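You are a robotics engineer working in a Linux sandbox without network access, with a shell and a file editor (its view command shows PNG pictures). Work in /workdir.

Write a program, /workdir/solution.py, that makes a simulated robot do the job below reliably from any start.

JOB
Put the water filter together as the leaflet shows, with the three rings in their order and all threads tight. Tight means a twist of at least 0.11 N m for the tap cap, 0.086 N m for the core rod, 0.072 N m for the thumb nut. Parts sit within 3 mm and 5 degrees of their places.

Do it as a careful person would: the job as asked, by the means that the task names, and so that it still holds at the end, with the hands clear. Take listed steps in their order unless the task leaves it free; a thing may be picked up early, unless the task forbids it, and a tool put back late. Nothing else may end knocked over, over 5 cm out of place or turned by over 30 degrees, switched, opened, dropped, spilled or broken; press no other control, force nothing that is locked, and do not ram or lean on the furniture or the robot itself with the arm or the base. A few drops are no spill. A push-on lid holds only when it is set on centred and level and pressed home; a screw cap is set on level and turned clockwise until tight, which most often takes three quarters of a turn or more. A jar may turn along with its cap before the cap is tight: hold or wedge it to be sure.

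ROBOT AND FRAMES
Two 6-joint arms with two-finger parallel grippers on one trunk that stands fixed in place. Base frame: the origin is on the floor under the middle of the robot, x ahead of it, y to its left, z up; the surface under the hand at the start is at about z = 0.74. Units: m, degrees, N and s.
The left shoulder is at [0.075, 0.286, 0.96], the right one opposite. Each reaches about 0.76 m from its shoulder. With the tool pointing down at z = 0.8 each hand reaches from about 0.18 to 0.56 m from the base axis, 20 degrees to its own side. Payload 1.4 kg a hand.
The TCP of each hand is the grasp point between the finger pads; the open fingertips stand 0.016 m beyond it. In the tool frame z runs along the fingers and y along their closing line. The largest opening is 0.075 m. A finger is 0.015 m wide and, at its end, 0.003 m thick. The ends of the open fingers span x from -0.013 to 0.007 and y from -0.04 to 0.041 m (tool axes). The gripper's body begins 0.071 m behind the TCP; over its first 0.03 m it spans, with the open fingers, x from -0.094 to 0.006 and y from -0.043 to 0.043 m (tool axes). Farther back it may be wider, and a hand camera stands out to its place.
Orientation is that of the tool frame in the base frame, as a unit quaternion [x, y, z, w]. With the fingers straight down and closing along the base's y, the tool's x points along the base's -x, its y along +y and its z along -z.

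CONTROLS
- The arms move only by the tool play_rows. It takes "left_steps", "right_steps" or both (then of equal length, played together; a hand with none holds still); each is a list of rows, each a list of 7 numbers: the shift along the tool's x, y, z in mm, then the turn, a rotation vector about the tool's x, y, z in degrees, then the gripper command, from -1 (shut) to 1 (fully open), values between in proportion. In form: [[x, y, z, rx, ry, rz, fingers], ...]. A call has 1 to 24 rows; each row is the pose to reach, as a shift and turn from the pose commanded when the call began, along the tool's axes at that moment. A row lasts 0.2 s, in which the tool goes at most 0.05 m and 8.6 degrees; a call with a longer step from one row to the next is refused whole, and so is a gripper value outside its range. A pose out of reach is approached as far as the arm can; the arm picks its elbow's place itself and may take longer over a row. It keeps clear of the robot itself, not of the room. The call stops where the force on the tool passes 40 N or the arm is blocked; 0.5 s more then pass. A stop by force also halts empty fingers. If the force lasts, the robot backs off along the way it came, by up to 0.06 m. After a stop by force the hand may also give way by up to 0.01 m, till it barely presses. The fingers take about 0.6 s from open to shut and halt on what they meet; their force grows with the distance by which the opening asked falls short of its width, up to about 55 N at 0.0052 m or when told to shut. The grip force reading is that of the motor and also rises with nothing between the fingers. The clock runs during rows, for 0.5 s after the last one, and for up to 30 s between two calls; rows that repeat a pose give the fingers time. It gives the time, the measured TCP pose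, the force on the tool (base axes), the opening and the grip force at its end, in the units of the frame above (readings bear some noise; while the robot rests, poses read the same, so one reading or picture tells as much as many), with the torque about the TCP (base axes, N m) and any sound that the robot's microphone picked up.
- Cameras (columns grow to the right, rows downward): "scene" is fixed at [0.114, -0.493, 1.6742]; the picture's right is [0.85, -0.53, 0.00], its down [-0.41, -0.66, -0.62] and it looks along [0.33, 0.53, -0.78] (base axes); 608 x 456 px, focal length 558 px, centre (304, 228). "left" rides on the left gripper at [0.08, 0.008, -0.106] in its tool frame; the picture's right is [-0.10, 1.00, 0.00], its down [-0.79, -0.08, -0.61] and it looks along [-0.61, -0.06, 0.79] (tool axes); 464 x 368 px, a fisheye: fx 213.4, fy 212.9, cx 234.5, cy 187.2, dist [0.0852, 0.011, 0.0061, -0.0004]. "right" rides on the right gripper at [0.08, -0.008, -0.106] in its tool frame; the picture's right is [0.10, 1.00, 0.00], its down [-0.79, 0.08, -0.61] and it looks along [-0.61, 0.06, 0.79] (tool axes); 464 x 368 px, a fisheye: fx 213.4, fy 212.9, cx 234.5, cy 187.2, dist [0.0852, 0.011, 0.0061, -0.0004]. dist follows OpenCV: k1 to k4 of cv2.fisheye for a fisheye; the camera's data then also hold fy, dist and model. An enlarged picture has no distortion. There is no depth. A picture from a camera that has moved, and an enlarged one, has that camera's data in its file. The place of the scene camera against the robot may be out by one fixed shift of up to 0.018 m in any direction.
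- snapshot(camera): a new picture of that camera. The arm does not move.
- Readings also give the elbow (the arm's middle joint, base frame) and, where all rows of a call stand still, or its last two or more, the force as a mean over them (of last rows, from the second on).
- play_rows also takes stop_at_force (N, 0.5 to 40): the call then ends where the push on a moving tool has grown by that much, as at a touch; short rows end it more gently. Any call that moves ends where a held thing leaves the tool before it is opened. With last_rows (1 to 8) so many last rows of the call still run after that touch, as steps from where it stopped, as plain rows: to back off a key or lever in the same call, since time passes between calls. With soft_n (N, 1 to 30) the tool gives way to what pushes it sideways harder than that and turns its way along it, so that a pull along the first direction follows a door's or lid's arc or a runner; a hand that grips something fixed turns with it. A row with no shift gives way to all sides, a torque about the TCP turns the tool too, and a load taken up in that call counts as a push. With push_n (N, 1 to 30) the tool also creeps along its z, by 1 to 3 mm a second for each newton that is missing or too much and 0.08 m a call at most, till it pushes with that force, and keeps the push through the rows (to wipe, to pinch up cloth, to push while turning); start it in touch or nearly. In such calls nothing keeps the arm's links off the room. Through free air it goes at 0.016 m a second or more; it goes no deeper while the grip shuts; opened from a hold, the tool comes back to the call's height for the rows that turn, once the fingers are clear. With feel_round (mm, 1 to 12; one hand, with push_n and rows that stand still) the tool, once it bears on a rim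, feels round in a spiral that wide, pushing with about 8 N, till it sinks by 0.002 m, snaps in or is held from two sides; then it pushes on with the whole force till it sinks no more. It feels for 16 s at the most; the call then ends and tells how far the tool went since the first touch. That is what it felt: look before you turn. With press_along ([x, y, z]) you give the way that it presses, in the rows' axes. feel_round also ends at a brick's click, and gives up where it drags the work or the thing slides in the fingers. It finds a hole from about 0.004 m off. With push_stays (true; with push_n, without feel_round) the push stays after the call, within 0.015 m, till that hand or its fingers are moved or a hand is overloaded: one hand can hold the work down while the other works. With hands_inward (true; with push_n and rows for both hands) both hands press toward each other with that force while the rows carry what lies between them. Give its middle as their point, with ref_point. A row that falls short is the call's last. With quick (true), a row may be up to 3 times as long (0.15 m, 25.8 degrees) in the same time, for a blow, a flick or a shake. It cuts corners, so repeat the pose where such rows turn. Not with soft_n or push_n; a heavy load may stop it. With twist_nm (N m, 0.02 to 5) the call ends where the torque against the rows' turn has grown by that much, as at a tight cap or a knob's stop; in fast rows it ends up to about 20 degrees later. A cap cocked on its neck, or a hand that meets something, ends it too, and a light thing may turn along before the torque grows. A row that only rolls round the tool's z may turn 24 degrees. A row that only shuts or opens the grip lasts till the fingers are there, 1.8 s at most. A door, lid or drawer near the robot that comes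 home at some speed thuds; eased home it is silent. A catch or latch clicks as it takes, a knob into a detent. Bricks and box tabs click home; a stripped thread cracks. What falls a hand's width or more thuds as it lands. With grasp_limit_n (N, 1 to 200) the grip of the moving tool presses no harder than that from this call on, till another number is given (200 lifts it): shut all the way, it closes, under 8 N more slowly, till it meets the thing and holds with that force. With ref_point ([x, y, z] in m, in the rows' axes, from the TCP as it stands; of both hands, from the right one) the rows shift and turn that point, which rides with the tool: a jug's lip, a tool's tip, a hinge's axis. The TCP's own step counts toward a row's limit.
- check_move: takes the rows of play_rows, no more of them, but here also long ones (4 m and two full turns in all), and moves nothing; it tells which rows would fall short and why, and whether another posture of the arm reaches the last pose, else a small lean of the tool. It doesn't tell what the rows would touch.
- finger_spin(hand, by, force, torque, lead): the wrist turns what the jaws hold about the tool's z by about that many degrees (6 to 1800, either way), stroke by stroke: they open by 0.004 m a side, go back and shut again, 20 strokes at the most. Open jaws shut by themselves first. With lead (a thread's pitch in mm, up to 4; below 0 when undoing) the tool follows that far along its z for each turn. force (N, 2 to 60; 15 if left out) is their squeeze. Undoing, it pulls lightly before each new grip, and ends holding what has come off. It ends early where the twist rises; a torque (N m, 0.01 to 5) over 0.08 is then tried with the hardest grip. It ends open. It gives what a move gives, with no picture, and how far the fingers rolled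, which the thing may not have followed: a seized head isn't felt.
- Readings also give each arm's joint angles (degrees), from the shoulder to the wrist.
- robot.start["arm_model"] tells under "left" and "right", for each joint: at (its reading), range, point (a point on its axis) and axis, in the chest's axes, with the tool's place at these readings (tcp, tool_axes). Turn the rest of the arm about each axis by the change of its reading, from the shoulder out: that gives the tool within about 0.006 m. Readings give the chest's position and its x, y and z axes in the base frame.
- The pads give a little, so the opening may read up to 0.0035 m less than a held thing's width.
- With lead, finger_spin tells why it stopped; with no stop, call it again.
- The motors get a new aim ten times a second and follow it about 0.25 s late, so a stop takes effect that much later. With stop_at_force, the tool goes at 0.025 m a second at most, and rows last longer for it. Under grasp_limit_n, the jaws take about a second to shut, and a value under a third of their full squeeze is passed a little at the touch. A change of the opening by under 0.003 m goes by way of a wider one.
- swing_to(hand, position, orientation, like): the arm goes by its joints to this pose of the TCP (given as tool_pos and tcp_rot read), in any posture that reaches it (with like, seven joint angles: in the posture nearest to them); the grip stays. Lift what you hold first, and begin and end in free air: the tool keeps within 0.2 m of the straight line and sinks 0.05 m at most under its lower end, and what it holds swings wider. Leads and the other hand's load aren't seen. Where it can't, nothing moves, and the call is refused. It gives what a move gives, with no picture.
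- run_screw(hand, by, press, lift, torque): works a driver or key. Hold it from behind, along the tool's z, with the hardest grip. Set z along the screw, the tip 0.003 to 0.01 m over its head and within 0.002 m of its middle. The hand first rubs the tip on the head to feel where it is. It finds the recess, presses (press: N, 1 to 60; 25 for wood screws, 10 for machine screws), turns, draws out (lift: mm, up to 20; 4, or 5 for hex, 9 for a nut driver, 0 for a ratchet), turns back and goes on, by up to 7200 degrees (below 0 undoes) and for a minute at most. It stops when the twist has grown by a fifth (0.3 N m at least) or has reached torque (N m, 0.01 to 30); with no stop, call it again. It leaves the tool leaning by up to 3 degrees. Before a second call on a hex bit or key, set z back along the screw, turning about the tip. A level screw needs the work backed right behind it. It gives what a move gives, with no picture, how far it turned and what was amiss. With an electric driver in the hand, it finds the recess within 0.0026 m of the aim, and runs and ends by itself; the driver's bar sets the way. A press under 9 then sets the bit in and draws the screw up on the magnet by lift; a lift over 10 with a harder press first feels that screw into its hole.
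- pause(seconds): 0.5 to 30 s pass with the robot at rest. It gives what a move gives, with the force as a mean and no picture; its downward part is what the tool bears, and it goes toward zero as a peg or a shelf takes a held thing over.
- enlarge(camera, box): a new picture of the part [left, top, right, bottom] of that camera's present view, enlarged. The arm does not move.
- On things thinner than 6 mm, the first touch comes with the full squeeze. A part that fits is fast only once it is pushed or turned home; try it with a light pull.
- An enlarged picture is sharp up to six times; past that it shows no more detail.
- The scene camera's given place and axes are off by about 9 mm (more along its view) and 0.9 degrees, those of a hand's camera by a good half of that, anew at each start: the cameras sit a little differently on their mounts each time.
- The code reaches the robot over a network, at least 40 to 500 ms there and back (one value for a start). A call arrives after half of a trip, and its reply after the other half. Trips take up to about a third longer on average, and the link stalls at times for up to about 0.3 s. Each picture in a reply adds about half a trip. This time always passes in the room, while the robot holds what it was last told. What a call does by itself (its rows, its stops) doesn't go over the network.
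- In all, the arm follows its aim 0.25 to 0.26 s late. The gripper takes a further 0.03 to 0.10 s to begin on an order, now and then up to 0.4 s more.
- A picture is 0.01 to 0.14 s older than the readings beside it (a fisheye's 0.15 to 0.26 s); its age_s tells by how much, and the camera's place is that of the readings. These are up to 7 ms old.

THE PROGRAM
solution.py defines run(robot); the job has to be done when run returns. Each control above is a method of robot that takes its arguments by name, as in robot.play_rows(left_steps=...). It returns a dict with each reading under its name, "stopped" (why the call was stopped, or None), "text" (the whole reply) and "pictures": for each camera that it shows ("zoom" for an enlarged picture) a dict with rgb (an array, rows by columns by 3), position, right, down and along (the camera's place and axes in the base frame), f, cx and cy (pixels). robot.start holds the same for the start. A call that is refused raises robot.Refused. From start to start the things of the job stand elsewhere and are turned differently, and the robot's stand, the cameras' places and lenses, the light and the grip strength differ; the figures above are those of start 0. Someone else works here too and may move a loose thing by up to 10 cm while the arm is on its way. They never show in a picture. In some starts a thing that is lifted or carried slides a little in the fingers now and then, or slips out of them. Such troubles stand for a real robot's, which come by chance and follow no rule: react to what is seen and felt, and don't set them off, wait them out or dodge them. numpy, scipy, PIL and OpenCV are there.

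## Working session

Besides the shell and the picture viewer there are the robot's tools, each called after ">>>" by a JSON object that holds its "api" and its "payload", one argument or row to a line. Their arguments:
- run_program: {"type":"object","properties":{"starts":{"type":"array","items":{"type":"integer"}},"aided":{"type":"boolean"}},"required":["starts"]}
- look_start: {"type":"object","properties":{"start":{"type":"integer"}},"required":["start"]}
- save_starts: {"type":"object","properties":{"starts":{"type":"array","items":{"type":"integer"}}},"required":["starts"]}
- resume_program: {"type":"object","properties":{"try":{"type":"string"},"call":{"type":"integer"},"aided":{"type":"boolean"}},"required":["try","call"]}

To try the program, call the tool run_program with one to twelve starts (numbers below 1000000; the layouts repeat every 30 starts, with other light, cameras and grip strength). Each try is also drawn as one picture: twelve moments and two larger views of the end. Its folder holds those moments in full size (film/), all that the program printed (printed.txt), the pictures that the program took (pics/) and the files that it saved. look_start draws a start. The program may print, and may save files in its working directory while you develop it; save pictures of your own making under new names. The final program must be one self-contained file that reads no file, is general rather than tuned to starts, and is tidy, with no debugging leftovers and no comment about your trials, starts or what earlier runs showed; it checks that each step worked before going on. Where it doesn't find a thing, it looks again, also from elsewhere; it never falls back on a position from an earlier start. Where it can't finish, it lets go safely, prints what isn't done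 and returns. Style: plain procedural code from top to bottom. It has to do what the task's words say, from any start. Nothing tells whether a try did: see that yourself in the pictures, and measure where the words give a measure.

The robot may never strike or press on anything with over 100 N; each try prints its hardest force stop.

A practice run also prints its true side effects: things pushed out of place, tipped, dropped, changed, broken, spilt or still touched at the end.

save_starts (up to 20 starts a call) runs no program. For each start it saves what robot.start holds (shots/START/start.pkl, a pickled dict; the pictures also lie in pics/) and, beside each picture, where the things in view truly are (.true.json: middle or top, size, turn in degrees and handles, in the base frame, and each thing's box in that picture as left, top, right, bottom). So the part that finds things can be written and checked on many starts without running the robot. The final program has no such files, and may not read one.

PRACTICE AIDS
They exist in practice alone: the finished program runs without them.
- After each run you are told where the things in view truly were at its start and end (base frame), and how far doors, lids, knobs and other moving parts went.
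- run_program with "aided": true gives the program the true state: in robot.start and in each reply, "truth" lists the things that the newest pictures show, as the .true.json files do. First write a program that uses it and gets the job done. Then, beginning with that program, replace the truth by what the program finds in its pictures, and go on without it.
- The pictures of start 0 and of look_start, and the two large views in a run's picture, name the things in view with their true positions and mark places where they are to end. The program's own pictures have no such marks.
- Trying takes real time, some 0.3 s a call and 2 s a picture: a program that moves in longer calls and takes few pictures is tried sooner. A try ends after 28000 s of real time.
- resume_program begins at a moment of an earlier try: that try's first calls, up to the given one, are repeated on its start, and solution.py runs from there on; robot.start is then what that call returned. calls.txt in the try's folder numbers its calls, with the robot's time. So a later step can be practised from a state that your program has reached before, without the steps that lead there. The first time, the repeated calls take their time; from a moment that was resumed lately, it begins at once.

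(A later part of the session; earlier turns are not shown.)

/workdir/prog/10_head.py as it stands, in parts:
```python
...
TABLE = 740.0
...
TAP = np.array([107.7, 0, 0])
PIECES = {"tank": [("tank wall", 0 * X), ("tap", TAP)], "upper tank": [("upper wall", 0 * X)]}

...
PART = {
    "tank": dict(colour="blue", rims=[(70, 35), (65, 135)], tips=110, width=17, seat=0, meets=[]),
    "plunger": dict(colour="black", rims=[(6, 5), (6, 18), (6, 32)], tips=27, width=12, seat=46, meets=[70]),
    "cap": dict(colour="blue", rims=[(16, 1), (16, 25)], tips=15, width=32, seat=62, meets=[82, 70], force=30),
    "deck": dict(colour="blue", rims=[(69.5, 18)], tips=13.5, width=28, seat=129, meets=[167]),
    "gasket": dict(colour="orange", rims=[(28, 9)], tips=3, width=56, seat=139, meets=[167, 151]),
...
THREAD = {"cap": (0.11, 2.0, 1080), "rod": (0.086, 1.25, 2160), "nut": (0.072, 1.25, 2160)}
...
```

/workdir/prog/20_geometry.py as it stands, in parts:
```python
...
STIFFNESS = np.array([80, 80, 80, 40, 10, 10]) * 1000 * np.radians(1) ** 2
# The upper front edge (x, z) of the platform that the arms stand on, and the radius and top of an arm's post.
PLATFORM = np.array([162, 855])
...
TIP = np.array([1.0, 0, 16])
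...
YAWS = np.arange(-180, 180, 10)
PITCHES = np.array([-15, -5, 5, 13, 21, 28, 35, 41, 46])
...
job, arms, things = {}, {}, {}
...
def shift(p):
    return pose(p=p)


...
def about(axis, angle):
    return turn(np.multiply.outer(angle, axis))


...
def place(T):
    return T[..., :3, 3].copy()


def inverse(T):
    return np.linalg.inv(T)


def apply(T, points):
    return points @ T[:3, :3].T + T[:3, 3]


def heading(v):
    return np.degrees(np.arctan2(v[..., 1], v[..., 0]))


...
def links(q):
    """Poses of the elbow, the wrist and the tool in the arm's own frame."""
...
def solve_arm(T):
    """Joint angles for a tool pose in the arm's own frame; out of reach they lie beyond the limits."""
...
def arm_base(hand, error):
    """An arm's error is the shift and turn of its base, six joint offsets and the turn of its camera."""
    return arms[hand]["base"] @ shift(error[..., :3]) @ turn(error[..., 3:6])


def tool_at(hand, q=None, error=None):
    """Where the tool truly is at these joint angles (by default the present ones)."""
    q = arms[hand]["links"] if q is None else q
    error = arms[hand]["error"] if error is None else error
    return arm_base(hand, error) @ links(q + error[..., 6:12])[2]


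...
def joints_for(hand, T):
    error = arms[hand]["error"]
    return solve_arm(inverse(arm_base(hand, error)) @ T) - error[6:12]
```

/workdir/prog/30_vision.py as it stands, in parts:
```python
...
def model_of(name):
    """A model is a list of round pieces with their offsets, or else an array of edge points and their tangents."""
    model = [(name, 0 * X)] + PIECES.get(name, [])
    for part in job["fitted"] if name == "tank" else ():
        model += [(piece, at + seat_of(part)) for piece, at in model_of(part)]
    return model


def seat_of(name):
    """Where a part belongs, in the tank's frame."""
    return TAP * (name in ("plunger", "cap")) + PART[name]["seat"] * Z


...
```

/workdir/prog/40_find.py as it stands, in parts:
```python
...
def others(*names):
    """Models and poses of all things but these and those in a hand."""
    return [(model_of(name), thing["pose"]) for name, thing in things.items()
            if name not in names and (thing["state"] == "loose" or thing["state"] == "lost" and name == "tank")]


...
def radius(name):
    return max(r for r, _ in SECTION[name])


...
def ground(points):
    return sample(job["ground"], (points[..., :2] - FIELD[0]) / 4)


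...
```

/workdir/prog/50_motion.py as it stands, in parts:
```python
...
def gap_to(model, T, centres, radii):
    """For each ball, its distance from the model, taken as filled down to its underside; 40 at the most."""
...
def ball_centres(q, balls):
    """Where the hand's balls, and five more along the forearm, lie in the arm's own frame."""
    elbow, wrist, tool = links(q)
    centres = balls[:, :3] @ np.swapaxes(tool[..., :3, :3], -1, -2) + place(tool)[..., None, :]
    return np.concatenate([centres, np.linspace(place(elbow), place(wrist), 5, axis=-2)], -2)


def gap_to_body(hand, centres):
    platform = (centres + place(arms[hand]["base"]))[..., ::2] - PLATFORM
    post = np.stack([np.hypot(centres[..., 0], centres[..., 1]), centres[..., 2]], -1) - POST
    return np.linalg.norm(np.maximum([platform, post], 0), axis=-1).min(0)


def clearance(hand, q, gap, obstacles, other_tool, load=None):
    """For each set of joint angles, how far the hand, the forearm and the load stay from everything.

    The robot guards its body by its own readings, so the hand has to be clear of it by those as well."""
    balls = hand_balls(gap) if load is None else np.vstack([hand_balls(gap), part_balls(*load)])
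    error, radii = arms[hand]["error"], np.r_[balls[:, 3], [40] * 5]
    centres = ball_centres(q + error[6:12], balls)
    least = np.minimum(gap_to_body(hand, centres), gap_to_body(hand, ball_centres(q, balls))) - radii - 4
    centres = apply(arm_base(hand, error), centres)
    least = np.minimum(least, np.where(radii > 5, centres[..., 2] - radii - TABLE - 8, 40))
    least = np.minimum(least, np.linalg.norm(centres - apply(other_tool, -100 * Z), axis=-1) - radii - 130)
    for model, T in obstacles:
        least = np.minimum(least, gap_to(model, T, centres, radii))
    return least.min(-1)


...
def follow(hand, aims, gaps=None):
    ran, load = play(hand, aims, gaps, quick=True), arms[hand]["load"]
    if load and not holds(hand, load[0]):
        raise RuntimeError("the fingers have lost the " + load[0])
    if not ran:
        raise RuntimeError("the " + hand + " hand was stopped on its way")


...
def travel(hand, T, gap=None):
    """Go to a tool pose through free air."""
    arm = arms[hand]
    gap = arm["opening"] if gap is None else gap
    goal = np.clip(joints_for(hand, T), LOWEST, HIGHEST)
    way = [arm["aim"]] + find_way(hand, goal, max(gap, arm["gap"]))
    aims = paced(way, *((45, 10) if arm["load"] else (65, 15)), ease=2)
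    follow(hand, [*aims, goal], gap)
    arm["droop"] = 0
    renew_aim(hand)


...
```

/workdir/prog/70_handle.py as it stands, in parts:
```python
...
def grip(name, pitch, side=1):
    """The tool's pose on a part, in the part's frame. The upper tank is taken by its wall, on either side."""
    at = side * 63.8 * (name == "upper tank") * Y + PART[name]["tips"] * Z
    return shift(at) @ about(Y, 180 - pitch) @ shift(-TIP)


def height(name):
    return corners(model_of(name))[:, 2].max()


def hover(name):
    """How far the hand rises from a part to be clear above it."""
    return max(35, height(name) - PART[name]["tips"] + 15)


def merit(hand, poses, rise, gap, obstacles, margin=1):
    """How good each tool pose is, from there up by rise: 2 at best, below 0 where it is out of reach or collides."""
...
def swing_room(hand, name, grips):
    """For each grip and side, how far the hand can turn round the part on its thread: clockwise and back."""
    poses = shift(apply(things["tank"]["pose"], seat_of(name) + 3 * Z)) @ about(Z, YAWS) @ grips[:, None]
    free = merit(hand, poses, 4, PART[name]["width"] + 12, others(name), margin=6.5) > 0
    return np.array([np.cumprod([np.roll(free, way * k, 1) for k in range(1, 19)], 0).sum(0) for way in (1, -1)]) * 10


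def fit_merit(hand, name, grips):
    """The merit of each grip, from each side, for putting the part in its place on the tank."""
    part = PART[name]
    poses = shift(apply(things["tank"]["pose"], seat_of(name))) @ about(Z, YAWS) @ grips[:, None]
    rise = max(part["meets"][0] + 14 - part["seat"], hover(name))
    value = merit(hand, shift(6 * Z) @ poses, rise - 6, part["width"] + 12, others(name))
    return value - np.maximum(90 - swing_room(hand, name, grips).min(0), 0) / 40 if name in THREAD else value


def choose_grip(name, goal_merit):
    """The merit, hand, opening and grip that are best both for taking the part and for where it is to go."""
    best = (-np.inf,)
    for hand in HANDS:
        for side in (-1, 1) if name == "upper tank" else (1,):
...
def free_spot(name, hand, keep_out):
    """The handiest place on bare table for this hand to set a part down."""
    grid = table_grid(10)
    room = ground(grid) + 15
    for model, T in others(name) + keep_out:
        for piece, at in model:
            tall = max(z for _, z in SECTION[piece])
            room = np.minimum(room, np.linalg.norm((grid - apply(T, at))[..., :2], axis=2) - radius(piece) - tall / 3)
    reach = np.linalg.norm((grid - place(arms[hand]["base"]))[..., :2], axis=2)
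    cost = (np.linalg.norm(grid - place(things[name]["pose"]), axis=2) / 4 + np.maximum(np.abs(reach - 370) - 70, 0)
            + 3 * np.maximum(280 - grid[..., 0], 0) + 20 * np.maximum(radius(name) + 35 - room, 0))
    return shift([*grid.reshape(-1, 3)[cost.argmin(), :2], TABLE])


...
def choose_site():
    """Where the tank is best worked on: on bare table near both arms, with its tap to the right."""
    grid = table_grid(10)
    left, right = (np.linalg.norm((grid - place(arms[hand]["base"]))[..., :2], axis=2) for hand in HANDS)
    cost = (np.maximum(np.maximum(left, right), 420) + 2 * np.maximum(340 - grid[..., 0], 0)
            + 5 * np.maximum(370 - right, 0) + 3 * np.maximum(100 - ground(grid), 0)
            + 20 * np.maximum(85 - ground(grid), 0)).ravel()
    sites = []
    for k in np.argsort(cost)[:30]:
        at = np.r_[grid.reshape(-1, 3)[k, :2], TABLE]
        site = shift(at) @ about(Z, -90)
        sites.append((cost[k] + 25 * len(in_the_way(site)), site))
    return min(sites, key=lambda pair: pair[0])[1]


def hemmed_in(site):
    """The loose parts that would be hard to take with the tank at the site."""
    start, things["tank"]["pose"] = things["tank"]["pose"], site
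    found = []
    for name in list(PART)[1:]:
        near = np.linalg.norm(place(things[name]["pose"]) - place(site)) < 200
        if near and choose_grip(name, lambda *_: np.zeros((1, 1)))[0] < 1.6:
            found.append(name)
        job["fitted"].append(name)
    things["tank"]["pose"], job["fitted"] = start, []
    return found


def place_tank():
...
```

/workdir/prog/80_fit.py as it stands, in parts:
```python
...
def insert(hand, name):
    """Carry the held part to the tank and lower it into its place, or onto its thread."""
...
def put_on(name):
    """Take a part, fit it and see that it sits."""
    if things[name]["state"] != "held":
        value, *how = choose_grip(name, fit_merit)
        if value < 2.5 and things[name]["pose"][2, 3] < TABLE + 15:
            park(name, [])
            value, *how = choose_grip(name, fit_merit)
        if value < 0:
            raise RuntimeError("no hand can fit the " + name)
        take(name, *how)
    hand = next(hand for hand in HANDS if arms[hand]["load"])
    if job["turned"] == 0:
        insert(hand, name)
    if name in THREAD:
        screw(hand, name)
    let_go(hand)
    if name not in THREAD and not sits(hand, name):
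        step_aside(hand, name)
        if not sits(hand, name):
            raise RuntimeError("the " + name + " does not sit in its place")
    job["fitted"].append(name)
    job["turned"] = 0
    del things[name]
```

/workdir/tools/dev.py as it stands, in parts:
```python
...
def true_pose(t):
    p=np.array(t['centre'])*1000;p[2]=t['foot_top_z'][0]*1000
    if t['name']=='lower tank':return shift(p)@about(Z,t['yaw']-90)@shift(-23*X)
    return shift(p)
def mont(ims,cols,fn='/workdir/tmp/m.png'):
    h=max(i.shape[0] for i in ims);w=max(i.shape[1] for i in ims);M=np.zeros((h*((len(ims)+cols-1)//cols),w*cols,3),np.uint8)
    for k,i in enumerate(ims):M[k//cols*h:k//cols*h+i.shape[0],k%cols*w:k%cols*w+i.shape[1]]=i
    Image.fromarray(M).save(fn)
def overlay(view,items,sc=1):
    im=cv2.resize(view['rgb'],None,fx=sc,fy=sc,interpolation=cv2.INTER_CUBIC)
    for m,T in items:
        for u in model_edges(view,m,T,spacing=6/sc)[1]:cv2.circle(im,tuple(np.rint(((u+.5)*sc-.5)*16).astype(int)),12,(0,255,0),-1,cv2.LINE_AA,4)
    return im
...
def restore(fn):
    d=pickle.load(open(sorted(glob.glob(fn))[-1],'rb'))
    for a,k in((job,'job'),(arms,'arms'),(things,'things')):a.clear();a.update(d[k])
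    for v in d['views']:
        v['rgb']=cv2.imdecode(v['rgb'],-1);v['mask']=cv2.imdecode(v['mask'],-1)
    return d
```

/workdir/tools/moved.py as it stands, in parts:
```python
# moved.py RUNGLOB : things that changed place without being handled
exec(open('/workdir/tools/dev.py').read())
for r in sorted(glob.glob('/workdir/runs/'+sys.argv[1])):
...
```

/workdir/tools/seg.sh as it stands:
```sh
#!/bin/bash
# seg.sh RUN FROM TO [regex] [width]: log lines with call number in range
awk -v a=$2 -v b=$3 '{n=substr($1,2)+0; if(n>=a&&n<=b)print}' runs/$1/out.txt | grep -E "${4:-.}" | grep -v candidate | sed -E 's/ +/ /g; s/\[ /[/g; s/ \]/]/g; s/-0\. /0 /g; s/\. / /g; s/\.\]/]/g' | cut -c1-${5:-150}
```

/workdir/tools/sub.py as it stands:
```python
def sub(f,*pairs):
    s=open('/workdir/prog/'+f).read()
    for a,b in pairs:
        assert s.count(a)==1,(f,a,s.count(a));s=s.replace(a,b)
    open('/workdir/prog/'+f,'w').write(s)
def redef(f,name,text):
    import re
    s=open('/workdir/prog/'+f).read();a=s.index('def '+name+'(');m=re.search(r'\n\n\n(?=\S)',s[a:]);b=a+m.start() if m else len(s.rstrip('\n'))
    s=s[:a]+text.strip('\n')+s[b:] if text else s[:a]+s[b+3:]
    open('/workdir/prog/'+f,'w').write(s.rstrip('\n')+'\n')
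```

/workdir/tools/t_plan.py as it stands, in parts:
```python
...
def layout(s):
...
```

```bash
cd /workdir && cp -r prog prog_021
cat > tmp/e1.py <<'E'
import sys;sys.path.insert(0,'/workdir/tools')
from sub import *
sub('10_head.py',('''# The upper front edge (x, z)''','''# The soft wrist gives under the hand's weight, much as if the tool were set back by this.
SAG = -6.5 * Z
# The upper front edge (x, z)'''))
sub('20_geometry.py',('links(q + error[..., 6:12])[2]\n','links(q + error[..., 6:12])[2] @ shift(SAG)\n'),
 ('solve_arm(inverse(arm_base(hand, error)) @ T) -','solve_arm(inverse(arm_base(hand, error)) @ T @ shift(-SAG)) -'))
sub('50_motion.py',('''    centres = ball_centres(q + error[6:12], balls)
    least = np.minimum(gap_to_body(hand, centres), gap_to_body(hand, ball_centres(q, balls))) - radii - 4
''','''    centres = ball_centres(q + error[6:12], balls[:, :3] + SAG)
    least = np.minimum(gap_to_body(hand, centres) - 2, gap_to_body(hand, ball_centres(q, balls[:, :3])) - 10) - radii
'''),('centres = balls[:, :3] @ np.swapaxes','centres = balls @ np.swapaxes'),
('''    gap = arm["opening"] if gap is None else gap
    goal =''','''    gap = arm["opening"] if gap is None else gap
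    if gap < arm["opening"] - 3:
        follow(hand, [arm["aim"]], gap)
    goal ='''))
sub('70_handle.py',('2 * np.maximum(340 - grid','2 * np.maximum(385 - grid'))
E
python tmp/e1.py; ls runs/021_*/k*lost* runs/020_*/k*lost*; cat tools/t_plan.py; cat tools/show.py
```

```text
runs/021_start0/k0246_lost_tank.pkl
runs/021_start14/k0077_lost_tank.pkl
runs/021_start14/k0141_lost_tank.pkl
runs/021_start3/k0762_lost_tank.pkl
runs/021_start4/k0078_lost_tank.pkl
runs/021_start5/k0090_lost_tank.pkl
runs/021_start6/k0294_lost_tank.pkl
# planner check on the true layouts, without motion
from dev import *
import dev
restore('runs/009_start12/k*mapped.pkl')
def layout(s):
    TT={}
    for f in glob.glob(f'shots/{s}/pics/*.true.json'):
        for t in json.load(open(f))['things']:TT[t['name']]=t
    things.clear();job['fitted']=[];job['misses']=[]
    for n,t in TT.items():
        if n in NM:things[NM[n]]=dict(pose=true_pose(t),state='loose',mark=None)
    g=table_grid(4);bare=np.ones(g.shape[:2],np.uint8)
    TT.setdefault('grey tray',dict(centre=[.48,-.156,0],size=[.25,.3]))
    for n in('green tray','grey tray'):
        c=np.array(TT[n]['centre'])*1000;z=np.array(TT[n]['size'])*500
        bare[(abs(g[...,0]-c[0])<z[1]+2)&(abs(g[...,1]-c[1])<z[0]+2)]=0
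    k=place(things['tank']['pose']);bare[(g[...,0]>k[0]+170)&(abs(g[...,1]-k[1])<210)]=0;bare[g[...,0]<185]=0;bare[abs(g[...,1])>620]=0
    job["ground"] = 4 * (cv2.distanceTransform(bare, cv2.DIST_L2, 5) - cv2.distanceTransform(1 - bare, cv2.DIST_L2, 5))
if __name__=='__main__':
  for s in map(int,sys.argv[1:]):
    layout(s);L=[];dev.log=lambda *a:L.append(a);t=time.time()
    site=choose_site();bl=list(dict.fromkeys(in_the_way(site)+hemmed_in(site)));print(s,place(site)[:2],round(time.time()-t,1),end=' ')
    def parked(n,ko):
        P={h:free_spot(n,h,ko) for h in HANDS};v,h,*_=choose_grip(n,lambda h,_,g:pick_merit(h,n,P[h],g,PART[n]['width']+14));things[n]['pose']=P[h];print('PARK',n,h[0],round(v,1),place(P[h])[:2],end=' ')
    for n in bl:parked(n,tank_way(site))
    def stop(*a):raise StopIteration
    dev.take=stop
    try:carry_tank(site)
    except StopIteration:print('tank',round(L[-1][1],1),L[-1][2][0],*L[-1][4:],end='; ')
    except RuntimeError as e:print(e)
    things['tank']['pose']=site
    for n in list(PART)[1:]:
        v,h,gap,g=choose_grip(n,fit_merit)
        if v<2.5:parked(n,[]);v,h,gap,g=choose_grip(n,fit_merit)
        if v<3.5:print(n,h[0],round(v,1),*L[-1][-4:-2],end='; ')
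        if n in THREAD:
            e=swing_room(h,n,g[None])[:,0];e=e[:,(e.min(0)+e.sum(0)).argmax()];print(n,h[0],round(pitch_of(g)),'stroke',e.sum(),end='; ')
        job['fitted'].append(n);del things[n]
    print()
# show.py COLS SIZE pkl[:view] ... : montage of kept views with fitted overlays
from dev import *
ims=[]
for a in sys.argv[3:]:
    g,_,k=a.partition(':')
    for f in sorted(glob.glob('runs/'+g+'*.pkl'))[:1 if k.endswith('f') else 99]:
        d=restore(f);n=os.path.basename(f)[6:-4].split('_',1)[-1].replace('_',' ');v=d['views'][int(k.rstrip('fn') or -1)]
        it=[(model_of(n),d['T'])] if 'T' in d and 'n' not in k else []
        if 'tank' in d and 'n' not in k:it.append((model_of('tank'),d['tank']))
        im=overlay(v,it);s=int(sys.argv[2])/im.shape[1];im=cv2.resize(im,None,fx=s,fy=s,interpolation=cv2.INTER_AREA)
        cv2.putText(im,f[14:-4],(3,12),0,.4,(255,0,255),1);ims.append(im)
mont(ims,int(sys.argv[1]))Traceback (most recent call last):
  File "/workdir/tmp/e1.py", line 3, in <module>
    sub('10_head.py',('''# The upper front edge (x, z)''','''# The soft wrist gives under the hand's weight, much as if the tool were set back by this.
    ~~~^^^^^^^^^^^^^^^^^^^^^^^^^^^^^^^^^^^^^^^^^^^^^^^^^^^^^^^^^^^^^^^^^^^^^^^^^^^^^^^^^^^^^^^^^^^^^^^^^^^^^^^^^^^^^^^^^^^^^^^^^^^^^^^^^^^^^^^^^^^^^^^^
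    SAG = -6.5 * Z
    ^^^^^^^^^^^^^^
    # The upper front edge (x, z)'''))
    ^^^^^^^^^^^^^^^^^^^^^^^^^^^^^^^^^^
  File "/workdir/tools/sub.py", line 4, in sub
    assert s.count(a)==1,(f,a,s.count(a));s=s.replace(a,b)
           ^^^^^^^^^^^^^
AssertionError: ('10_head.py', '# The upper front edge (x, z)', 0)
ls: cannot access 'runs/020_*/k*lost*': No such file or directory
```

```bash
cd /workdir && grep -n -B1 "^PLATFORM" prog/10_head.py | cat -A | cut -c1-200; head -c 400 tmp/e1.py | cat -A
```

```text
import sys;sys.path.insert(0,'/workdir/tools')$
from sub import *$
sub('10_head.py',('''# The upper front edge (x, z)''','''# The soft wrist gives under the hand's weight, much as if the tool were set back by this.$
SAG = -6.5 * Z$
# The upper front edge (x, z)'''))$
sub('20_geometry.py',('links(q + error[..., 6:12])[2]\n','links(q + error[..., 6:12])[2] @ shift(SAG)\n'),$
 ('solve_arm(inverse(arm_base(
```

```bash
cd /workdir && grep -n "PLATFORM\|POST" prog/*.py | cut -c1-200; ls -la prog prog_021; sed -n 58,76p prog/10_head.py
```

```text
prog/20_geometry.py:10:PLATFORM = np.array([162, 855])
prog/20_geometry.py:11:POST = np.array([76, 45])
prog/50_motion.py:51:    platform = (centres + place(arms[hand]["base"]))[..., ::2] - PLATFORM
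prog/50_motion.py:52:    post = np.stack([np.hypot(centres[..., 0], centres[..., 1]), centres[..., 2]], -1) - POST
prog:
total 112
drwxr-xr-x  2 agent agent  4096 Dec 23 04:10 .
drwxr-xr-x 12 agent agent  4096 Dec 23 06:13 ..
-rw-r--r--  1 agent agent  4924 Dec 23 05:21 10_head.py
-rw-r--r--  1 agent agent  4953 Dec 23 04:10 20_geometry.py
-rw-r--r--  1 agent agent 11485 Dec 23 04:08 30_vision.py
-rw-r--r--  1 agent agent 13757 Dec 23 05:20 40_find.py
-rw-r--r--  1 agent agent 13549 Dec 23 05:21 50_motion.py
-rw-r--r--  1 agent agent  2224 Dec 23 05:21 60_survey.py
-rw-r--r--  1 agent agent 13959 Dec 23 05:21 70_handle.py
-rw-r--r--  1 agent agent 13071 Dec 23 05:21 80_fit.py
-rw-r--r--  1 agent agent  1859 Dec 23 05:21 85_run.py
-rw-r--r--  1 agent agent  2819 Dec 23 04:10 90_dev.py

prog_021:
total 112
drwxr-xr-x  2 agent agent  4096 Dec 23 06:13 .
drwxr-xr-x 12 agent agent  4096 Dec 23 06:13 ..
-rw-r--r--  1 agent agent  4924 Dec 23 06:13 10_head.py
-rw-r--r--  1 agent agent  4953 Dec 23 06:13 20_geometry.py
-rw-r--r--  1 agent agent 11485 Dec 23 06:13 30_vision.py
-rw-r--r--  1 agent agent 13757 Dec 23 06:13 40_find.py
-rw-r--r--  1 agent agent 13549 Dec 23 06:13 50_motion.py
-rw-r--r--  1 agent agent  2224 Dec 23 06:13 60_survey.py
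-rw-r--r--  1 agent agent 13959 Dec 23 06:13 70_handle.py
-rw-r--r--  1 agent agent 13071 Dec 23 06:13 80_fit.py
-rw-r--r--  1 agent agent  1859 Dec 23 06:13 85_run.py
-rw-r--r--  1 agent agent  2819 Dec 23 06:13 90_dev.py
    "lid": dict(colour="blue", rims=[(67, 10)], tips=20, width=26, seat=250, meets=[257]),
}

# The threads: the twist that is tight (N m), the pitch, and the turn from the first touch to the stop.
THREAD = {"cap": (0.11, 2.0, 1080), "rod": (0.086, 1.25, 2160), "nut": (0.072, 1.25, 2160)}
# What the joints' friction alone adds to the reading of a twist.
IDLE_TWIST = 0.1

# Ranges of hue, saturation and value.
COLOUR = {
    "blue": [(203, 232), (0.33, 1), (0.1, 1)], "red": [(-5, 12), (0.42, 1), (0.2, 1)],
    "orange": [(11, 21), (0.55, 1), (0.25, 1)], "yellow": [(39, 58), (0.48, 1), (0.25, 1)],
    "black": [(0, 360), (0, 0.4), (0, 0.42)], "white": [(0, 360), (0, 0.2), (0.45, 1)],
    "wood": [(20, 42), (0.24, 0.56), (0.2, 1)], None: [(0, 360), (0, 1), (0, 1)],
}

# Where the right hand looks at the table from: x, y, height, yaw and pitch. It rests at the last one.
VIEWPOINTS = [(330, -120, 270, 50, 5), (480, -170, 270, 0, 25), (330, -230, 250, -30, 0),
              (510, -420, 240, 25, 22), (270, -420, 270, 30, 5)]
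```

```bash
cd /workdir && sed -i "s/sub('10_head.py'/sub('20_geometry.py'/" tmp/e1.py && python tmp/e1.py && cat > tmp/e2.py <<'E'
import sys;sys.path.insert(0,'/workdir/tools')
from sub import *
redef('70_handle.py','pick_merit','''
def blind(hand, poses, target, obstacles):
    """For each tool pose, whether something stands between its camera and the target."""
    line = np.linspace(place(poses @ arms[hand]["mount"]), target, 12)
    gaps = [gap_to_body(hand, line - place(arms[hand]["base"]))] + [gap_to(*thing, line, 0) for thing in obstacles]
    return np.min(gaps, (0, 1)) < 8


def pick_merit(hand, name, T, grips, gap):
    """The merit of each grip, from each side, on a part that stands there.

    The camera should see the part, and the fingers shun the trays' rims and the sides from which they missed it."""
    poses = T @ about(Z, YAWS) @ grips[:, None]
    value = merit(hand, poses, hover(name), gap, others(name) + [(model_of(name), T)] * (name == "tank"))
    if PART[name]["tips"] < 12 and T[2, 3] < TABLE + 15:
        tips = np.array([place(poses @ shift(TIP + [x, y, 0])) for x in (-8, 8) for y in (-gap / 2 - 2, gap / 2 + 2)])
        from_rim = (ground(tips) + 2) * np.sign(ground(place(T)[None]))
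        value -= np.clip(12 - from_rim.min(0), 0, 20) / 8
    value -= 0.8 * blind(hand, shift(hover(name) * Z) @ poses, apply(T, height(name) / 2 * Z), others(name))
    return value - sum(0.6 * (poses[..., :3, 1] @ across) ** 4 for missed, across in job["misses"] if missed == name)
''')
redef('70_handle.py','fit_merit','''
def fit_merit(hand, name, grips):
    """The merit of each grip, from each side, for putting the part in its place on the tank.

    A thread needs room to turn, and the camera must not look at the tap through the tank."""
    part, tank = PART[name], things["tank"]["pose"]
    poses = shift(apply(tank, seat_of(name))) @ about(Z, YAWS) @ grips[:, None]
    rise = max(part["meets"][0] + 14 - part["seat"], hover(name))
    value = merit(hand, shift(6 * Z) @ poses, rise - 6, part["width"] + 12, others(name))
    if name in ON_TAP:
        value -= 2 * blind(hand, poses, apply(tank, seat_of(name)), [(PIECES["tank"][:1], tank)])
    return value - np.maximum(90 - swing_room(hand, name, grips).min(0), 0) / 40 if name in THREAD else value
''')
sub('30_vision.py',('name in ("plunger", "cap")','name in ON_TAP'))
sub('10_head.py',('PIECES = {','ON_TAP = ("plunger", "cap")\nPIECES = {'))
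redef('70_handle.py','hemmed_in','''
def hemmed_in(site):
    """The loose parts that would be hard to take and fit with the tank at the site."""
    start, things["tank"]["pose"] = things["tank"]["pose"], site
    found = []
    for name in list(PART)[1:]:
        near = np.linalg.norm(place(things[name]["pose"]) - place(site)) < 200
        if (near or name in ON_TAP) and choose_grip(name, fit_merit)[0] < 3:
            found.append(name)
        job["fitted"].append(name)
    things["tank"]["pose"], job["fitted"] = start, []
    return found
''')
E
python tmp/e2.py && cd /workdir && (python tools/t_plan.py 0 1 2 3 4 5 6 7 8 9 > tmp/p1.txt & python tools/t_plan.py 10 11 12 13 14 15 16 17 18 19 > tmp/p2.txt; wait; cat tmp/p1.txt tmp/p2.txt)
```

```text
0 [410.  30.] 2.3 PARK nut l 3.3 [290. 500.] tank 3.9 r 28 -10; cap r 3.4 35 -50; cap r 35 stroke 120; rod r 35 stroke 140; black ring r 3.0 46 60; nut l 28 stroke 140; 
1 [390. -20.] 2.0 PARK plunger r 4.4 [ 340. -410.] tank 3.9 r 21 0; cap r 3.4 35 -20; cap r 35 stroke 120; gasket r 3.1 -15 10; rod r 21 stroke 160; sleeve l 3.3 46 -70; nut r 21 stroke 140; 
2 [440.  70.] 1.9 tank 3.9 l 21 -70; cap r 3.4 35 0; cap r 35 stroke 120; rod r 3.3 41 10; rod r 41 stroke 120; red ring l 3.4 21 -50; nut l 3.1 41 40; nut l 41 stroke 140; 
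3 [410.  30.] 1.3 tank 3.9 r 35 -10; cap r 3.4 35 -10; cap r 35 stroke 120; rod r 35 stroke 140; PARK red ring r 3.3 [ 350. -380.] nut l 35 stroke 140; 
4 [390. -10.] 2.1 PARK cap r 3.8 [ 420. -430.] tank 3.9 r 21 -10; cap r 3.4 35 -20; cap r 35 stroke 120; rod r 21 stroke 160; nut r 28 stroke 140; 
5 [390. -20.] 2.0 tank 3.9 l 21 0; cap r 3.4 35 10; cap r 35 stroke 120; rod r 21 stroke 160; nut r 21 stroke 140; 
6 [390. -20.] 1.8 PARK black ring r 4.4 [ 340. -430.] PARK sleeve r 4.4 [ 290. -510.] tank 3.9 r 28 0; cap r 3.4 35 -20; cap r 35 stroke 120; rod r 21 stroke 160; red ring r 3.2 21 60; plate l 2.6 -15 20; nut r 21 stroke 140; 
7 [390. -20.] 1.4 PARK sleeve l 4.4 [270. 130.] tank 3.9 r 35 -10; cap r 3.4 35 20; cap r 35 stroke 120; rod r 21 stroke 160; nut r 21 stroke 140; 
8 [390. -20.] 1.5 PARK red ring l 4.4 [320. 450.] tank 3.9 r 28 -10; cap r 3.4 35 40; cap r 35 stroke 120; rod r 21 stroke 160; nut r 21 stroke 140; 
9 [ 390. -120.] 1.5 PARK cap r 4.4 [ 440. -520.] PARK nut r 4.3 [ 280. -560.] tank 3.9 r 21 -20; cap r 3.2 35 -30; cap r 35 stroke 100; rod r 21 stroke 200; nut r 21 stroke 160; 
10 [390. -10.] 1.3 tank 3.9 r 13 0; cap r 3.4 35 -10; cap r 35 stroke 120; rod r 21 stroke 160; nut r 28 stroke 140; 
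11 [390.  30.] 2.8 tank 3.9 r 21 10; cap r 3.4 35 -10; cap r 35 stroke 120; rod r 28 stroke 150; nut r 28 stroke 130; 
12 [390.  20.] 1.8 tank 3.9 r 35 -10; cap r 3.4 35 10; cap r 35 stroke 120; rod r 21 stroke 150; plate l 2.8 -15 -20; nut r 28 stroke 130; 
13 [390. -10.] 1.4 tank 3.9 r 13 90; cap r 3.4 35 -20; cap r 35 stroke 120; rod r 21 stroke 160; black ring r 3.5 21 10; nut r 28 stroke 140; 
14 [410. -30.] 1.5 tank 3.9 r 28 -10; cap r 3.2 35 -40; cap r 35 stroke 110; rod r 21 stroke 160; red ring l 3.1 46 -60; nut r 28 stroke 140; 
15 [390. -60.] 1.9 tank 3.9 r 21 -10; cap r 3.2 35 0; cap r 35 stroke 110; gasket r 3.4 -5 -60; rod r 21 stroke 190; red ring r 2.7 -15 0; nut r 21 stroke 150; 
16 [380.  20.] 2.0 PARK plunger l 4.4 [ 280. -120.] PARK red ring r 4.4 [ 470. -380.] tank 3.9 r 41 0; cap r 3.4 35 10; cap r 35 stroke 120; rod r 21 stroke 150; black ring r 3.5 21 -40; nut r 41 stroke 140; 
17 [430. -70.] 2.0 tank 3.9 r 21 0; cap r 3.0 35 90; cap r 35 stroke 110; rod r 21 stroke 160; nut r 28 stroke 140; 
18 [390. -70.] 2.1 PARK red ring r 4.4 [ 370. -470.] tank 3.9 r 13 -10; cap r 3.2 35 -10; cap r 35 stroke 110; rod r 21 stroke 190; nut r 21 stroke 150; 
19 [370.  80.] 1.6 tank 3.9 l 13 -60; cap r 3.4 35 90; cap r 35 stroke 130; gasket r 2.6 46 60; rod r 35 stroke 140; nut r 3.5 35 0; nut r 35 stroke 120; 
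```

```bash
cd /workdir && cat > tools/t_cap.py <<'E'
from t_plan import *
layout(5)
for n in list(things):
    if n!='tank':del things[n]
job['fitted']=['plunger']
for at in [(390,-20),(390,-100),(430,60)]:
  for hd in (-45,-60,-75,-90,-105,-120,-135):
    things['tank']['pose']=shift([*at,TABLE])@about(Z,hd)
    e=swing_room('right','cap',grip('cap',PITCHES));v=fit_merit('right','cap',grip('cap',PITCHES))
    out=[]
    for i,p in enumerate(PITCHES):
        k=(e[:,i].min(0)+e[:,i].sum(0)).argmax();out.append(f"{p}:[{YAWS[k]-e[0,i,k]},{YAWS[k]+e[1,i,k]}]{v[i].max():.1f}" if e[:,i,k].sum()>20 else '')
    print(at,hd,*out)
E
python tools/t_cap.py; grep -h "grip cap" runs/021_*/out.txt | cut -c1-100; bash tools/seg.sh 021_start16 90 150 stroke 170 | head -14
```

```text
(390, -20) -45 -15:[-90,-40]0.1 -5:[-90,-10]0.6 5:[-80,10]0.2 13:[-90,-60]-0.4  28:[100,130]-0.3 35:[50,130]0.7 41:[50,120]0.4 46:[50,120]0.4
(390, -20) -60 -15:[-90,-30]0.4 -5:[-90,10]0.9 5:[-80,0]0.5 13:[-80,-20]-0.3  28:[90,130]-0.1 35:[40,130]0.7 41:[40,120]0.7 46:[40,120]0.7
(390, -20) -75 -15:[-90,0]0.7 -5:[-90,0]0.7 5:[-80,-20]0.2 13:[-70,-40]-0.5  28:[80,130]0.2 35:[20,130]1.0 41:[20,120]1.0 46:[20,120]0.9
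(390, -20) -90 -15:[-90,-10]0.7 -5:[-90,-20]0.4 5:[-80,-30]0.2 13:[-90,-50]-0.3  28:[70,110]0.2 35:[10,130]1.2 41:[10,120]1.0 46:[10,120]1.0
(390, -20) -105 -15:[-90,-30]0.4 -5:[-90,-30]0.4 5:[-90,-50]-0.1   28:[50,100]0.2 35:[-10,130]1.5 41:[-10,120]1.2 46:[-10,120]1.2
(390, -20) -120 -15:[-90,-40]0.2 -5:[-90,-50]-0.1 5:[-90,-60]-0.1   28:[40,80]0.2 35:[30,130]0.9 41:[40,130]0.7 46:[40,120]0.7
(390, -20) -135 -15:[-90,-60]-0.1 -5:[-90,-60]-0.1    28:[20,70]0.2 35:[50,130]0.7 41:[50,130]0.7 46:[60,130]0.4
(390, -100) -45 -15:[-100,-30]0.4 -5:[-100,30]1.2 5:[-90,10]0.2 13:[-90,-60]-0.4   35:[50,120]0.4 41:[50,110]0.4 46:[50,110]0.4
(390, -100) -60 -15:[-100,-10]0.7 -5:[-100,10]1.0 5:[-100,0]0.5 13:[-90,-20]-0.3   35:[40,120]0.7 41:[40,110]0.4 46:[40,110]0.4
(390, -100) -75 -15:[-100,0]1.0 -5:[-100,0]0.9 5:[-100,-20]0.2 13:[-70,-40]-0.4  28:[80,120]0.1 35:[20,110]0.7 41:[20,110]0.7 46:[20,110]0.7
(390, -100) -90 -15:[-100,-10]0.7 -5:[-100,-20]0.7 5:[-100,-30]0.4 13:[-90,-50]-0.3  28:[70,110]0.1 35:[10,110]1.0 41:[10,110]0.9 46:[10,110]0.9
(390, -100) -105 -15:[-100,-30]0.4 -5:[-100,-30]0.4 5:[-90,-50]0.1 13:[-100,-70]-0.5  28:[50,100]0.2 35:[-10,120]1.2 41:[-10,110]1.2 46:[20,110]0.7
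(390, -100) -120 -15:[-100,-40]0.4 -5:[-100,-50]0.2 5:[-100,-60]-0.1   28:[40,80]0.2 35:[30,120]0.7 41:[40,110]0.4 46:[40,110]0.4
(390, -100) -135 -15:[-100,-60]0.1 -5:[-100,-60]-0.1    28:[30,70]0.2 35:[50,120]0.4 41:[50,120]0.4 46:[60,110]0.1
(430, 60) -45       35:[50,110]0.5 41:[50,110]0.4 46:[50,110]0.4
(430, 60) -60 -15:[-90,-60]-0.2 -5:[-90,-50]-0.3 5:[-80,-20]-2.1 13:[-80,-20]-0.3  28:[90,120]-0.2 35:[40,120]0.7 41:[40,120]0.7 46:[40,110]0.5
(430, 60) -75 -15:[-90,-50]-0.1 -5:[-80,-30]0.1 5:[-80,-20]0.1 13:[-70,-40]-0.5  28:[80,130]0.2 35:[20,130]1.0 41:[20,120]1.0 46:[20,120]1.0
(430, 60) -90 -15:[-80,-30]0.1 -5:[-80,-20]0.4 5:[-80,-30]0.2 13:[-80,-50]-0.4  28:[70,110]0.2 35:[10,130]1.2 41:[10,130]1.2 46:[10,130]1.2
(430, 60) -105 -15:[-80,-30]0.2 -5:[-80,-30]0.2 5:[-80,-50]-0.1   28:[50,100]0.2 35:[-10,140]1.5 41:[-10,130]1.5 46:[-10,130]1.5
(430, 60) -120 -15:[-80,-40]0.1 -5:[-80,-50]-0.1    28:[40,80]0.2 35:[-20,140]1.7 41:[-20,140]1.7 46:[-20,130]1.5
(430, 60) -135 -15:[-210,-180]-0.1     28:[20,70]0.2 35:[-40,130]1.7 41:[20,130]1.0 46:[20,130]1.0
[129 166]   grip cap 3.42 right 51 pitch, yaw, side, ahead 35 -40 1 1.05
[261 293]   grip cap 2.56 left 51 pitch, yaw, side, ahead 5 -90 1 0.2
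[93 136]   grip cap 3.19 right 51 pitch, yaw, side, ahead 35 -30 1 0.81
[79 103]   grip cap 3.43 right 51 pitch, yaw, side, ahead 35 -10 1 1.05
[88 130]   grip cap 3.18 right 51 pitch, yaw, side, ahead 35 0 1 0.8
[191 228]   grip cap 3.07 right 51 pitch, yaw, side, ahead 35 -80 1 0.8
[211 250]   grip cap 2.55 right 51 pitch, yaw, side, ahead 35 -100 1 0.8
[115 148]   grip cap 3.43 right 51 pitch, yaw, side, ahead 35 10 1 1.05
[111 142]   grip cap 1.8 left 51 pitch, yaw, side, ahead -5 -100 1 -0.55
[150 198]   grip cap 2.49 left 43 pitch, yaw, side, ahead -5 -100 1 0.5
[150 198]   grip cap 3.39 left 43 pitch, yaw, side, ahead -5 -100 1 1.4
[165 228]   grip cap 3.28 right 51 pitch, yaw, side, ahead 41 60 1 0.9
[92 117]   grip cap 3.44 right 51 pitch, yaw, side, ahead 35 -10 1 1.06
[38 45]   grip cap 2.32 left 51 pitch, yaw, side, ahead 13 -90 1 -0.05
[136 223]   grip cap 1.77 right 43 pitch, yaw, side, ahead 46 90 1 0.16
[136 223]   grip cap 3.82 left 51 pitch, yaw, side, ahead -5 -90 1 1.45
[140 229]   grip cap 1.02 left 43 pitch, yaw, side, ahead 13 -80 1 0.24
[140 229]   grip cap 2.72 left 43 pitch, yaw, side, ahead 13 -80 1 1.94
[145 238]   grip cap 0.55 left 43 pitch, yaw, side, ahead 13 -80 1 0.24
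[145 238]   grip cap 2.25 left 43 pitch, yaw, side, ahead 13 -80 1 1.94
[150 244]   grip cap -0.04 left 43 pitch, yaw, side, ahead 13 -80 1 0.25
[150 244]   grip cap 1.65 left 43 pitch, yaw, side, ahead 13 -80 1 1.94
[156 252]   grip cap -0.64 left 43 pitch, yaw, side, ahead 13 -80 1 0.25
[156 252]   grip cap 1.05 left 43 pitch, yaw, side, ahead 13 -80 1 1.94
[162 260]   grip cap -1.24 left 43 pitch, yaw, side, ahead 13 -80 1 0.26
[162 260]   grip cap 0.44 left 43 pitch, yaw, side, ahead 13 -80 1 1.94
[139 193]   grip cap 3.43 right 51 pitch, yaw, side, ahead 35 0 1 1.05
[93 120]   grip cap 3.16 right 51 pitch, yaw, side, ahead 35 -30 1 0.78
[43 40]   grip cap -10.42 left 51 pitch, yaw, side, ahead 21 -180 1 0.0
[43 40]   grip cap 4.68 right 51 pitch, yaw, side, ahead 21 40 1 2.3
[105 162]   grip cap 3.16 right 51 pitch, yaw, side, ahead 35 -30 1 0.78
[140 172] stroke 59.67 True 0.1 [0.7 -2.4 -0.3] 36 T [0.3 -0.5 68] rel 154 tilt 0 tank [376 17] -1/0
[148 183] stroke 180.2 True 0.06 [4.3 -3.5 1.4] 36 T [-0.6 0.9 67] rel 36 tilt 0 tank [378 14] -4/0
```

```bash
cd /workdir && cat > tmp/e3.py <<'E'
import sys;sys.path.insert(0,'/workdir/tools')
from sub import *
sub('70_handle.py',('''    return value - np.maximum(90 - swing_room(hand, name, grips).min(0), 0) / 40 if name in THREAD else value
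''','''    if name in THREAD:
        value -= np.interp(swing_room(hand, name, grips).min(0), [0, 50, 90], [2.2, 0.5, 0])
    return value
'''),('site = shift(at) @ about(Z, -90)','site = shift(at) @ about(Z, -100)'),
('20 * np.maximum(radius(name) + 35 - room, 0))','np.interp(room - radius(name), [-100, 35, 90], [3000, 50, 0]))'))
E
python tmp/e3.py; cat > tools/t_zone.py <<'E'
from t_plan import *
import dev
dev.log=lambda *a:0
layout(5);job['ground']=job['ground']*0+200
names=list(PART)
for n in sys.argv[1:]:
    things.clear();things['tank']=dict(pose=shift([390,-20,TABLE])@about(Z,-100),state='loose');job['fitted']=names[1:names.index(n)]
    cache={}
    def fm(h,n_,g):
        k=(h,g[0,1,3]>0)
        if k not in cache:cache[k]=fit_merit(h,n_,g)
        return cache[k]
    print(n,' y=',*range(160,-260,-30))
    for x in range(600,190,-30):
        row=''
        for y in range(160,-260,-30):
            p=np.array([x,y,TABLE]);T=things['tank']['pose']
            if np.linalg.norm(p-place(T))<72+radius(n)+8 or np.linalg.norm(p-apply(T,TAP))<radius(n)+20 or x<185+radius(n):row+=' #';continue
            things[n]=dict(pose=shift(p),state='held');v,h,*_=choose_grip(n,fm)
            if v<2.5:
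                w=choose_grip(n,lambda *_:np.zeros((1,1)))[0];row+=' p' if w>-2 else ' X'
            else:row+=' '+(h[0] if v<3.3 else '.')
        print(x,row)
E
(python tools/t_zone.py cap gasket rod > tmp/p1.txt & python tools/t_zone.py "black ring" plate nut > tmp/p2.txt; wait; paste tmp/p1.txt tmp/p2.txt)
```

```text
cap  y= 160 130 100 70 40 10 -20 -50 -80 -110 -140 -170 -200 -230	black ring  y= 160 130 100 70 40 10 -20 -50 -80 -110 -140 -170 -200 -230
600  p p r . . . . . . . . . . .	600  . . . . . . . . . . . . . .
570  p r . . . . . . . . . . . .	570  . . . . . . . . . . . . . .
540  . . . . . . . . . . . . . .	540  . . . . . . . . . . . . . .
510  . . . . . . . . . . . . . .	510  . . . . . . r . . . . . . .
480  . . . r p # # # . . . . . .	480  . . . . . # # # . . . . . .
450  . . . p # # # # # . . . . .	450  . . . . # # # # # . . . . .
420  . . . # # # # # # # . . . .	420  . . . # # # # # # # r . . .
390  . . . # # # # # # # # . . .	390  . . . # # # # # # # # . . .
360  . . . # # # # # # # # . . .	360  . . . # # # # # # # # . . .
330  . . . . # # # # # r . . . .	330  . . . . # # # # # p . . . .
300  . . . . r # # # . . . . . .	300  . . . . . # # # . . . . . .
270  . . . . . . . . . . . . . .	270  . . . . . . r . . . . . . .
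240  . . . . . . . . . . r r r r	240  . . . . . . . . . . . . . .
210  r r r r r r r r r r r r p p	210  r r r r r p p p p r r r r r
gasket  y= 160 130 100 70 40 10 -20 -50 -80 -110 -140 -170 -200 -230	plate  y= 160 130 100 70 40 10 -20 -50 -80 -110 -140 -170 -200 -230
600  . . . . . . . . . . . . . .	600  . . . . . . . . . . . . . .
570  . . . . . . . . . . . . . .	570  . . . . . . . . . . . . . .
540  . . . . . . . . . . . . . .	540  . . . . . . . . . . . . . .
510  . . . . . . . . . . . . . .	510  . . . . . l r r . . . . . .
480  . . . . l # # # r . . . . .	480  . . . . . # # # . . . . . .
450  . . . . # # # # # . . . . .	450  . . . . # # # # # . . . . .
420  . . . # # # # # # # r . . .	420  . . . # # # # # # # r . . .
390  . . . # # # # # # # # # . .	390  . . . # # # # # # # # # . .
360  . . . # # # # # # # # # . .	360  . . . # # # # # # # # # . .
330  . . . . # # # # # # # . . .	330  . . . . # # # # # # # . . .
300  . . . . . # # # . . . . . .	300  . . . . . # # # . . . . . .
270  . . . . . . . . . . . . . .	270  . . . . . r r . . . . . . .
240  . . . . . . . . . . . . r r	240  . . . r l l r r r r r r r r
210  # # # # # # # # # # # # # #	210  # # # # # # # # # # # # # #
rod  y= 160 130 100 70 40 10 -20 -50 -80 -110 -140 -170 -200 -230	nut  y= 160 130 100 70 40 10 -20 -50 -80 -110 -140 -170 -200 -230
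600  . . . . . . . . . . . . . .	600  . . . . . . . . . . . . . .
570  . . . . . . . . . . . . . .	570  . . . . . . . . . . . . . .
540  . . . . . . . . . . . . . .	540  . . . . . . . . . . . . . .
510  . . . . . . . . . . . . . .	510  . . . . . . . . . . . . . .
480  . . . . . p p p . . . . . .	480  . . . . l # # # r . . . . .
450  . . . . # # # # # . . . . .	450  . . . . # # # # # . . . . .
420  . . . . # # # # # . . . . .	420  . . . # # # # # # # r . . .
390  . . . . # # # # # # # . . .	390  . . . # # # # # # # # . . .
360  . . . . # # # # # # # . . .	360  . . . # # # # # # # # . . .
330  . . . . # # # # # . . . . .	330  . . . . # # # # # p . . . .
300  . . . . . p p p . . . . . .	300  . . . . . # # # . . . . . .
270  . . . . . . . . . . . . . .	270  . . . . . . . . . . . . . .
240  . . . . . . . . . . . . . .	240  . . . . . . . . . . . . . .
210  . r r r r r r r r p p p p l	210  p p p p p p p p p p p p p p
```

```bash
cd /workdir && cat > tools/t_lost.py <<'E'
from dev import *
ims=[]
for f in sorted(glob.glob('runs/021_*/k*lost_tank.pkl')):
    d=restore(f);T=things['tank']['pose'];tt=true_pose(d['truth']['tank'])
    print(f[5:],place(tt)-place(T),round((heading(tt[:3,0])-heading(T[:3,0])+180)%360-180),len(job['fitted']),d['views'][0]['hand'])
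    ims.append(cv2.resize(overlay(d['views'][0],[(model_of('tank'),T)]),None,fx=.8,fy=.8,interpolation=cv2.INTER_AREA))
mont(ims,4)
E
python tools/t_lost.py; for a in "0 246" "14 77" "14 141" "3 762" "4 78" "5 90" "6 294"; do set -- $a; bash tools/seg.sh 021_start$1 $2 $2 "see tank"; done
```

```text
021_start0/k0246_lost_tank.pkl [-10.59  -3.03   0.  ] 0 1 right
021_start14/k0077_lost_tank.pkl [ 2.04 -9.24 -0.06] 0 0 left
021_start14/k0141_lost_tank.pkl [3.6  0.13 0.  ] 0 0 left
021_start3/k0762_lost_tank.pkl [-6.32  9.62  0.  ] 2 12 left
021_start4/k0078_lost_tank.pkl [-7.64 -2.2  -0.04] 0 0 left
021_start5/k0090_lost_tank.pkl [8.44 3.99 0.  ] 1 0 left
021_start6/k0294_lost_tank.pkl [-1.86  0.5   0.  ] 0 3 right
[246 280] see tank [-5 -0.9 2.1] [0.1 -0.5] -129.48 0.35
[246 280] see tank [-5 -0.3 2.2] [0.1 -0.3] -118.02 0.35
[77 107] see tank [-3.6 -7.5 1.4] [-1.9 0.9] -90.09 0.27
[77 107] see tank [16 -135.8 1.9] [-0.7 -4.2] 42.68 0.11
[141 165] see tank [-1 0.1 2.8] [-0.3 0.1] -89.75 0.35
[141 165] see tank [16.6 -122.2 8] [-2.5 -2.2] 4.89 0.11
[762 863] see tank [-1.3 7.8 -3.2] [1.4 -0.8] -140.03 0.34
[762 863] see tank [-144 -199.5 -28] [0.8 -0.1] 104.9 0.27
[78 144] see tank [-0.9 -5.9 0.4] [-1.1 -0.5] -90.41 0.36
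[78 144] see tank [-2.8 -3.9 3.1] [-1.6 0.3] 0.69 0.23
[90 136] see tank [0.9 -1.8 1.2] [-0.7 -0.4] -89.98 0.35
[90 136] see tank [77.8 -107.5 4.6] [-1 1.1] 115.05 0.15
[294 305] see tank [7.7 5.6 3.8] [1.6 -2.8] -147.98 0.34
[294 305] see tank [201.7 118.7 -25.2] [0.1 1.4] 13.14 0.1
```

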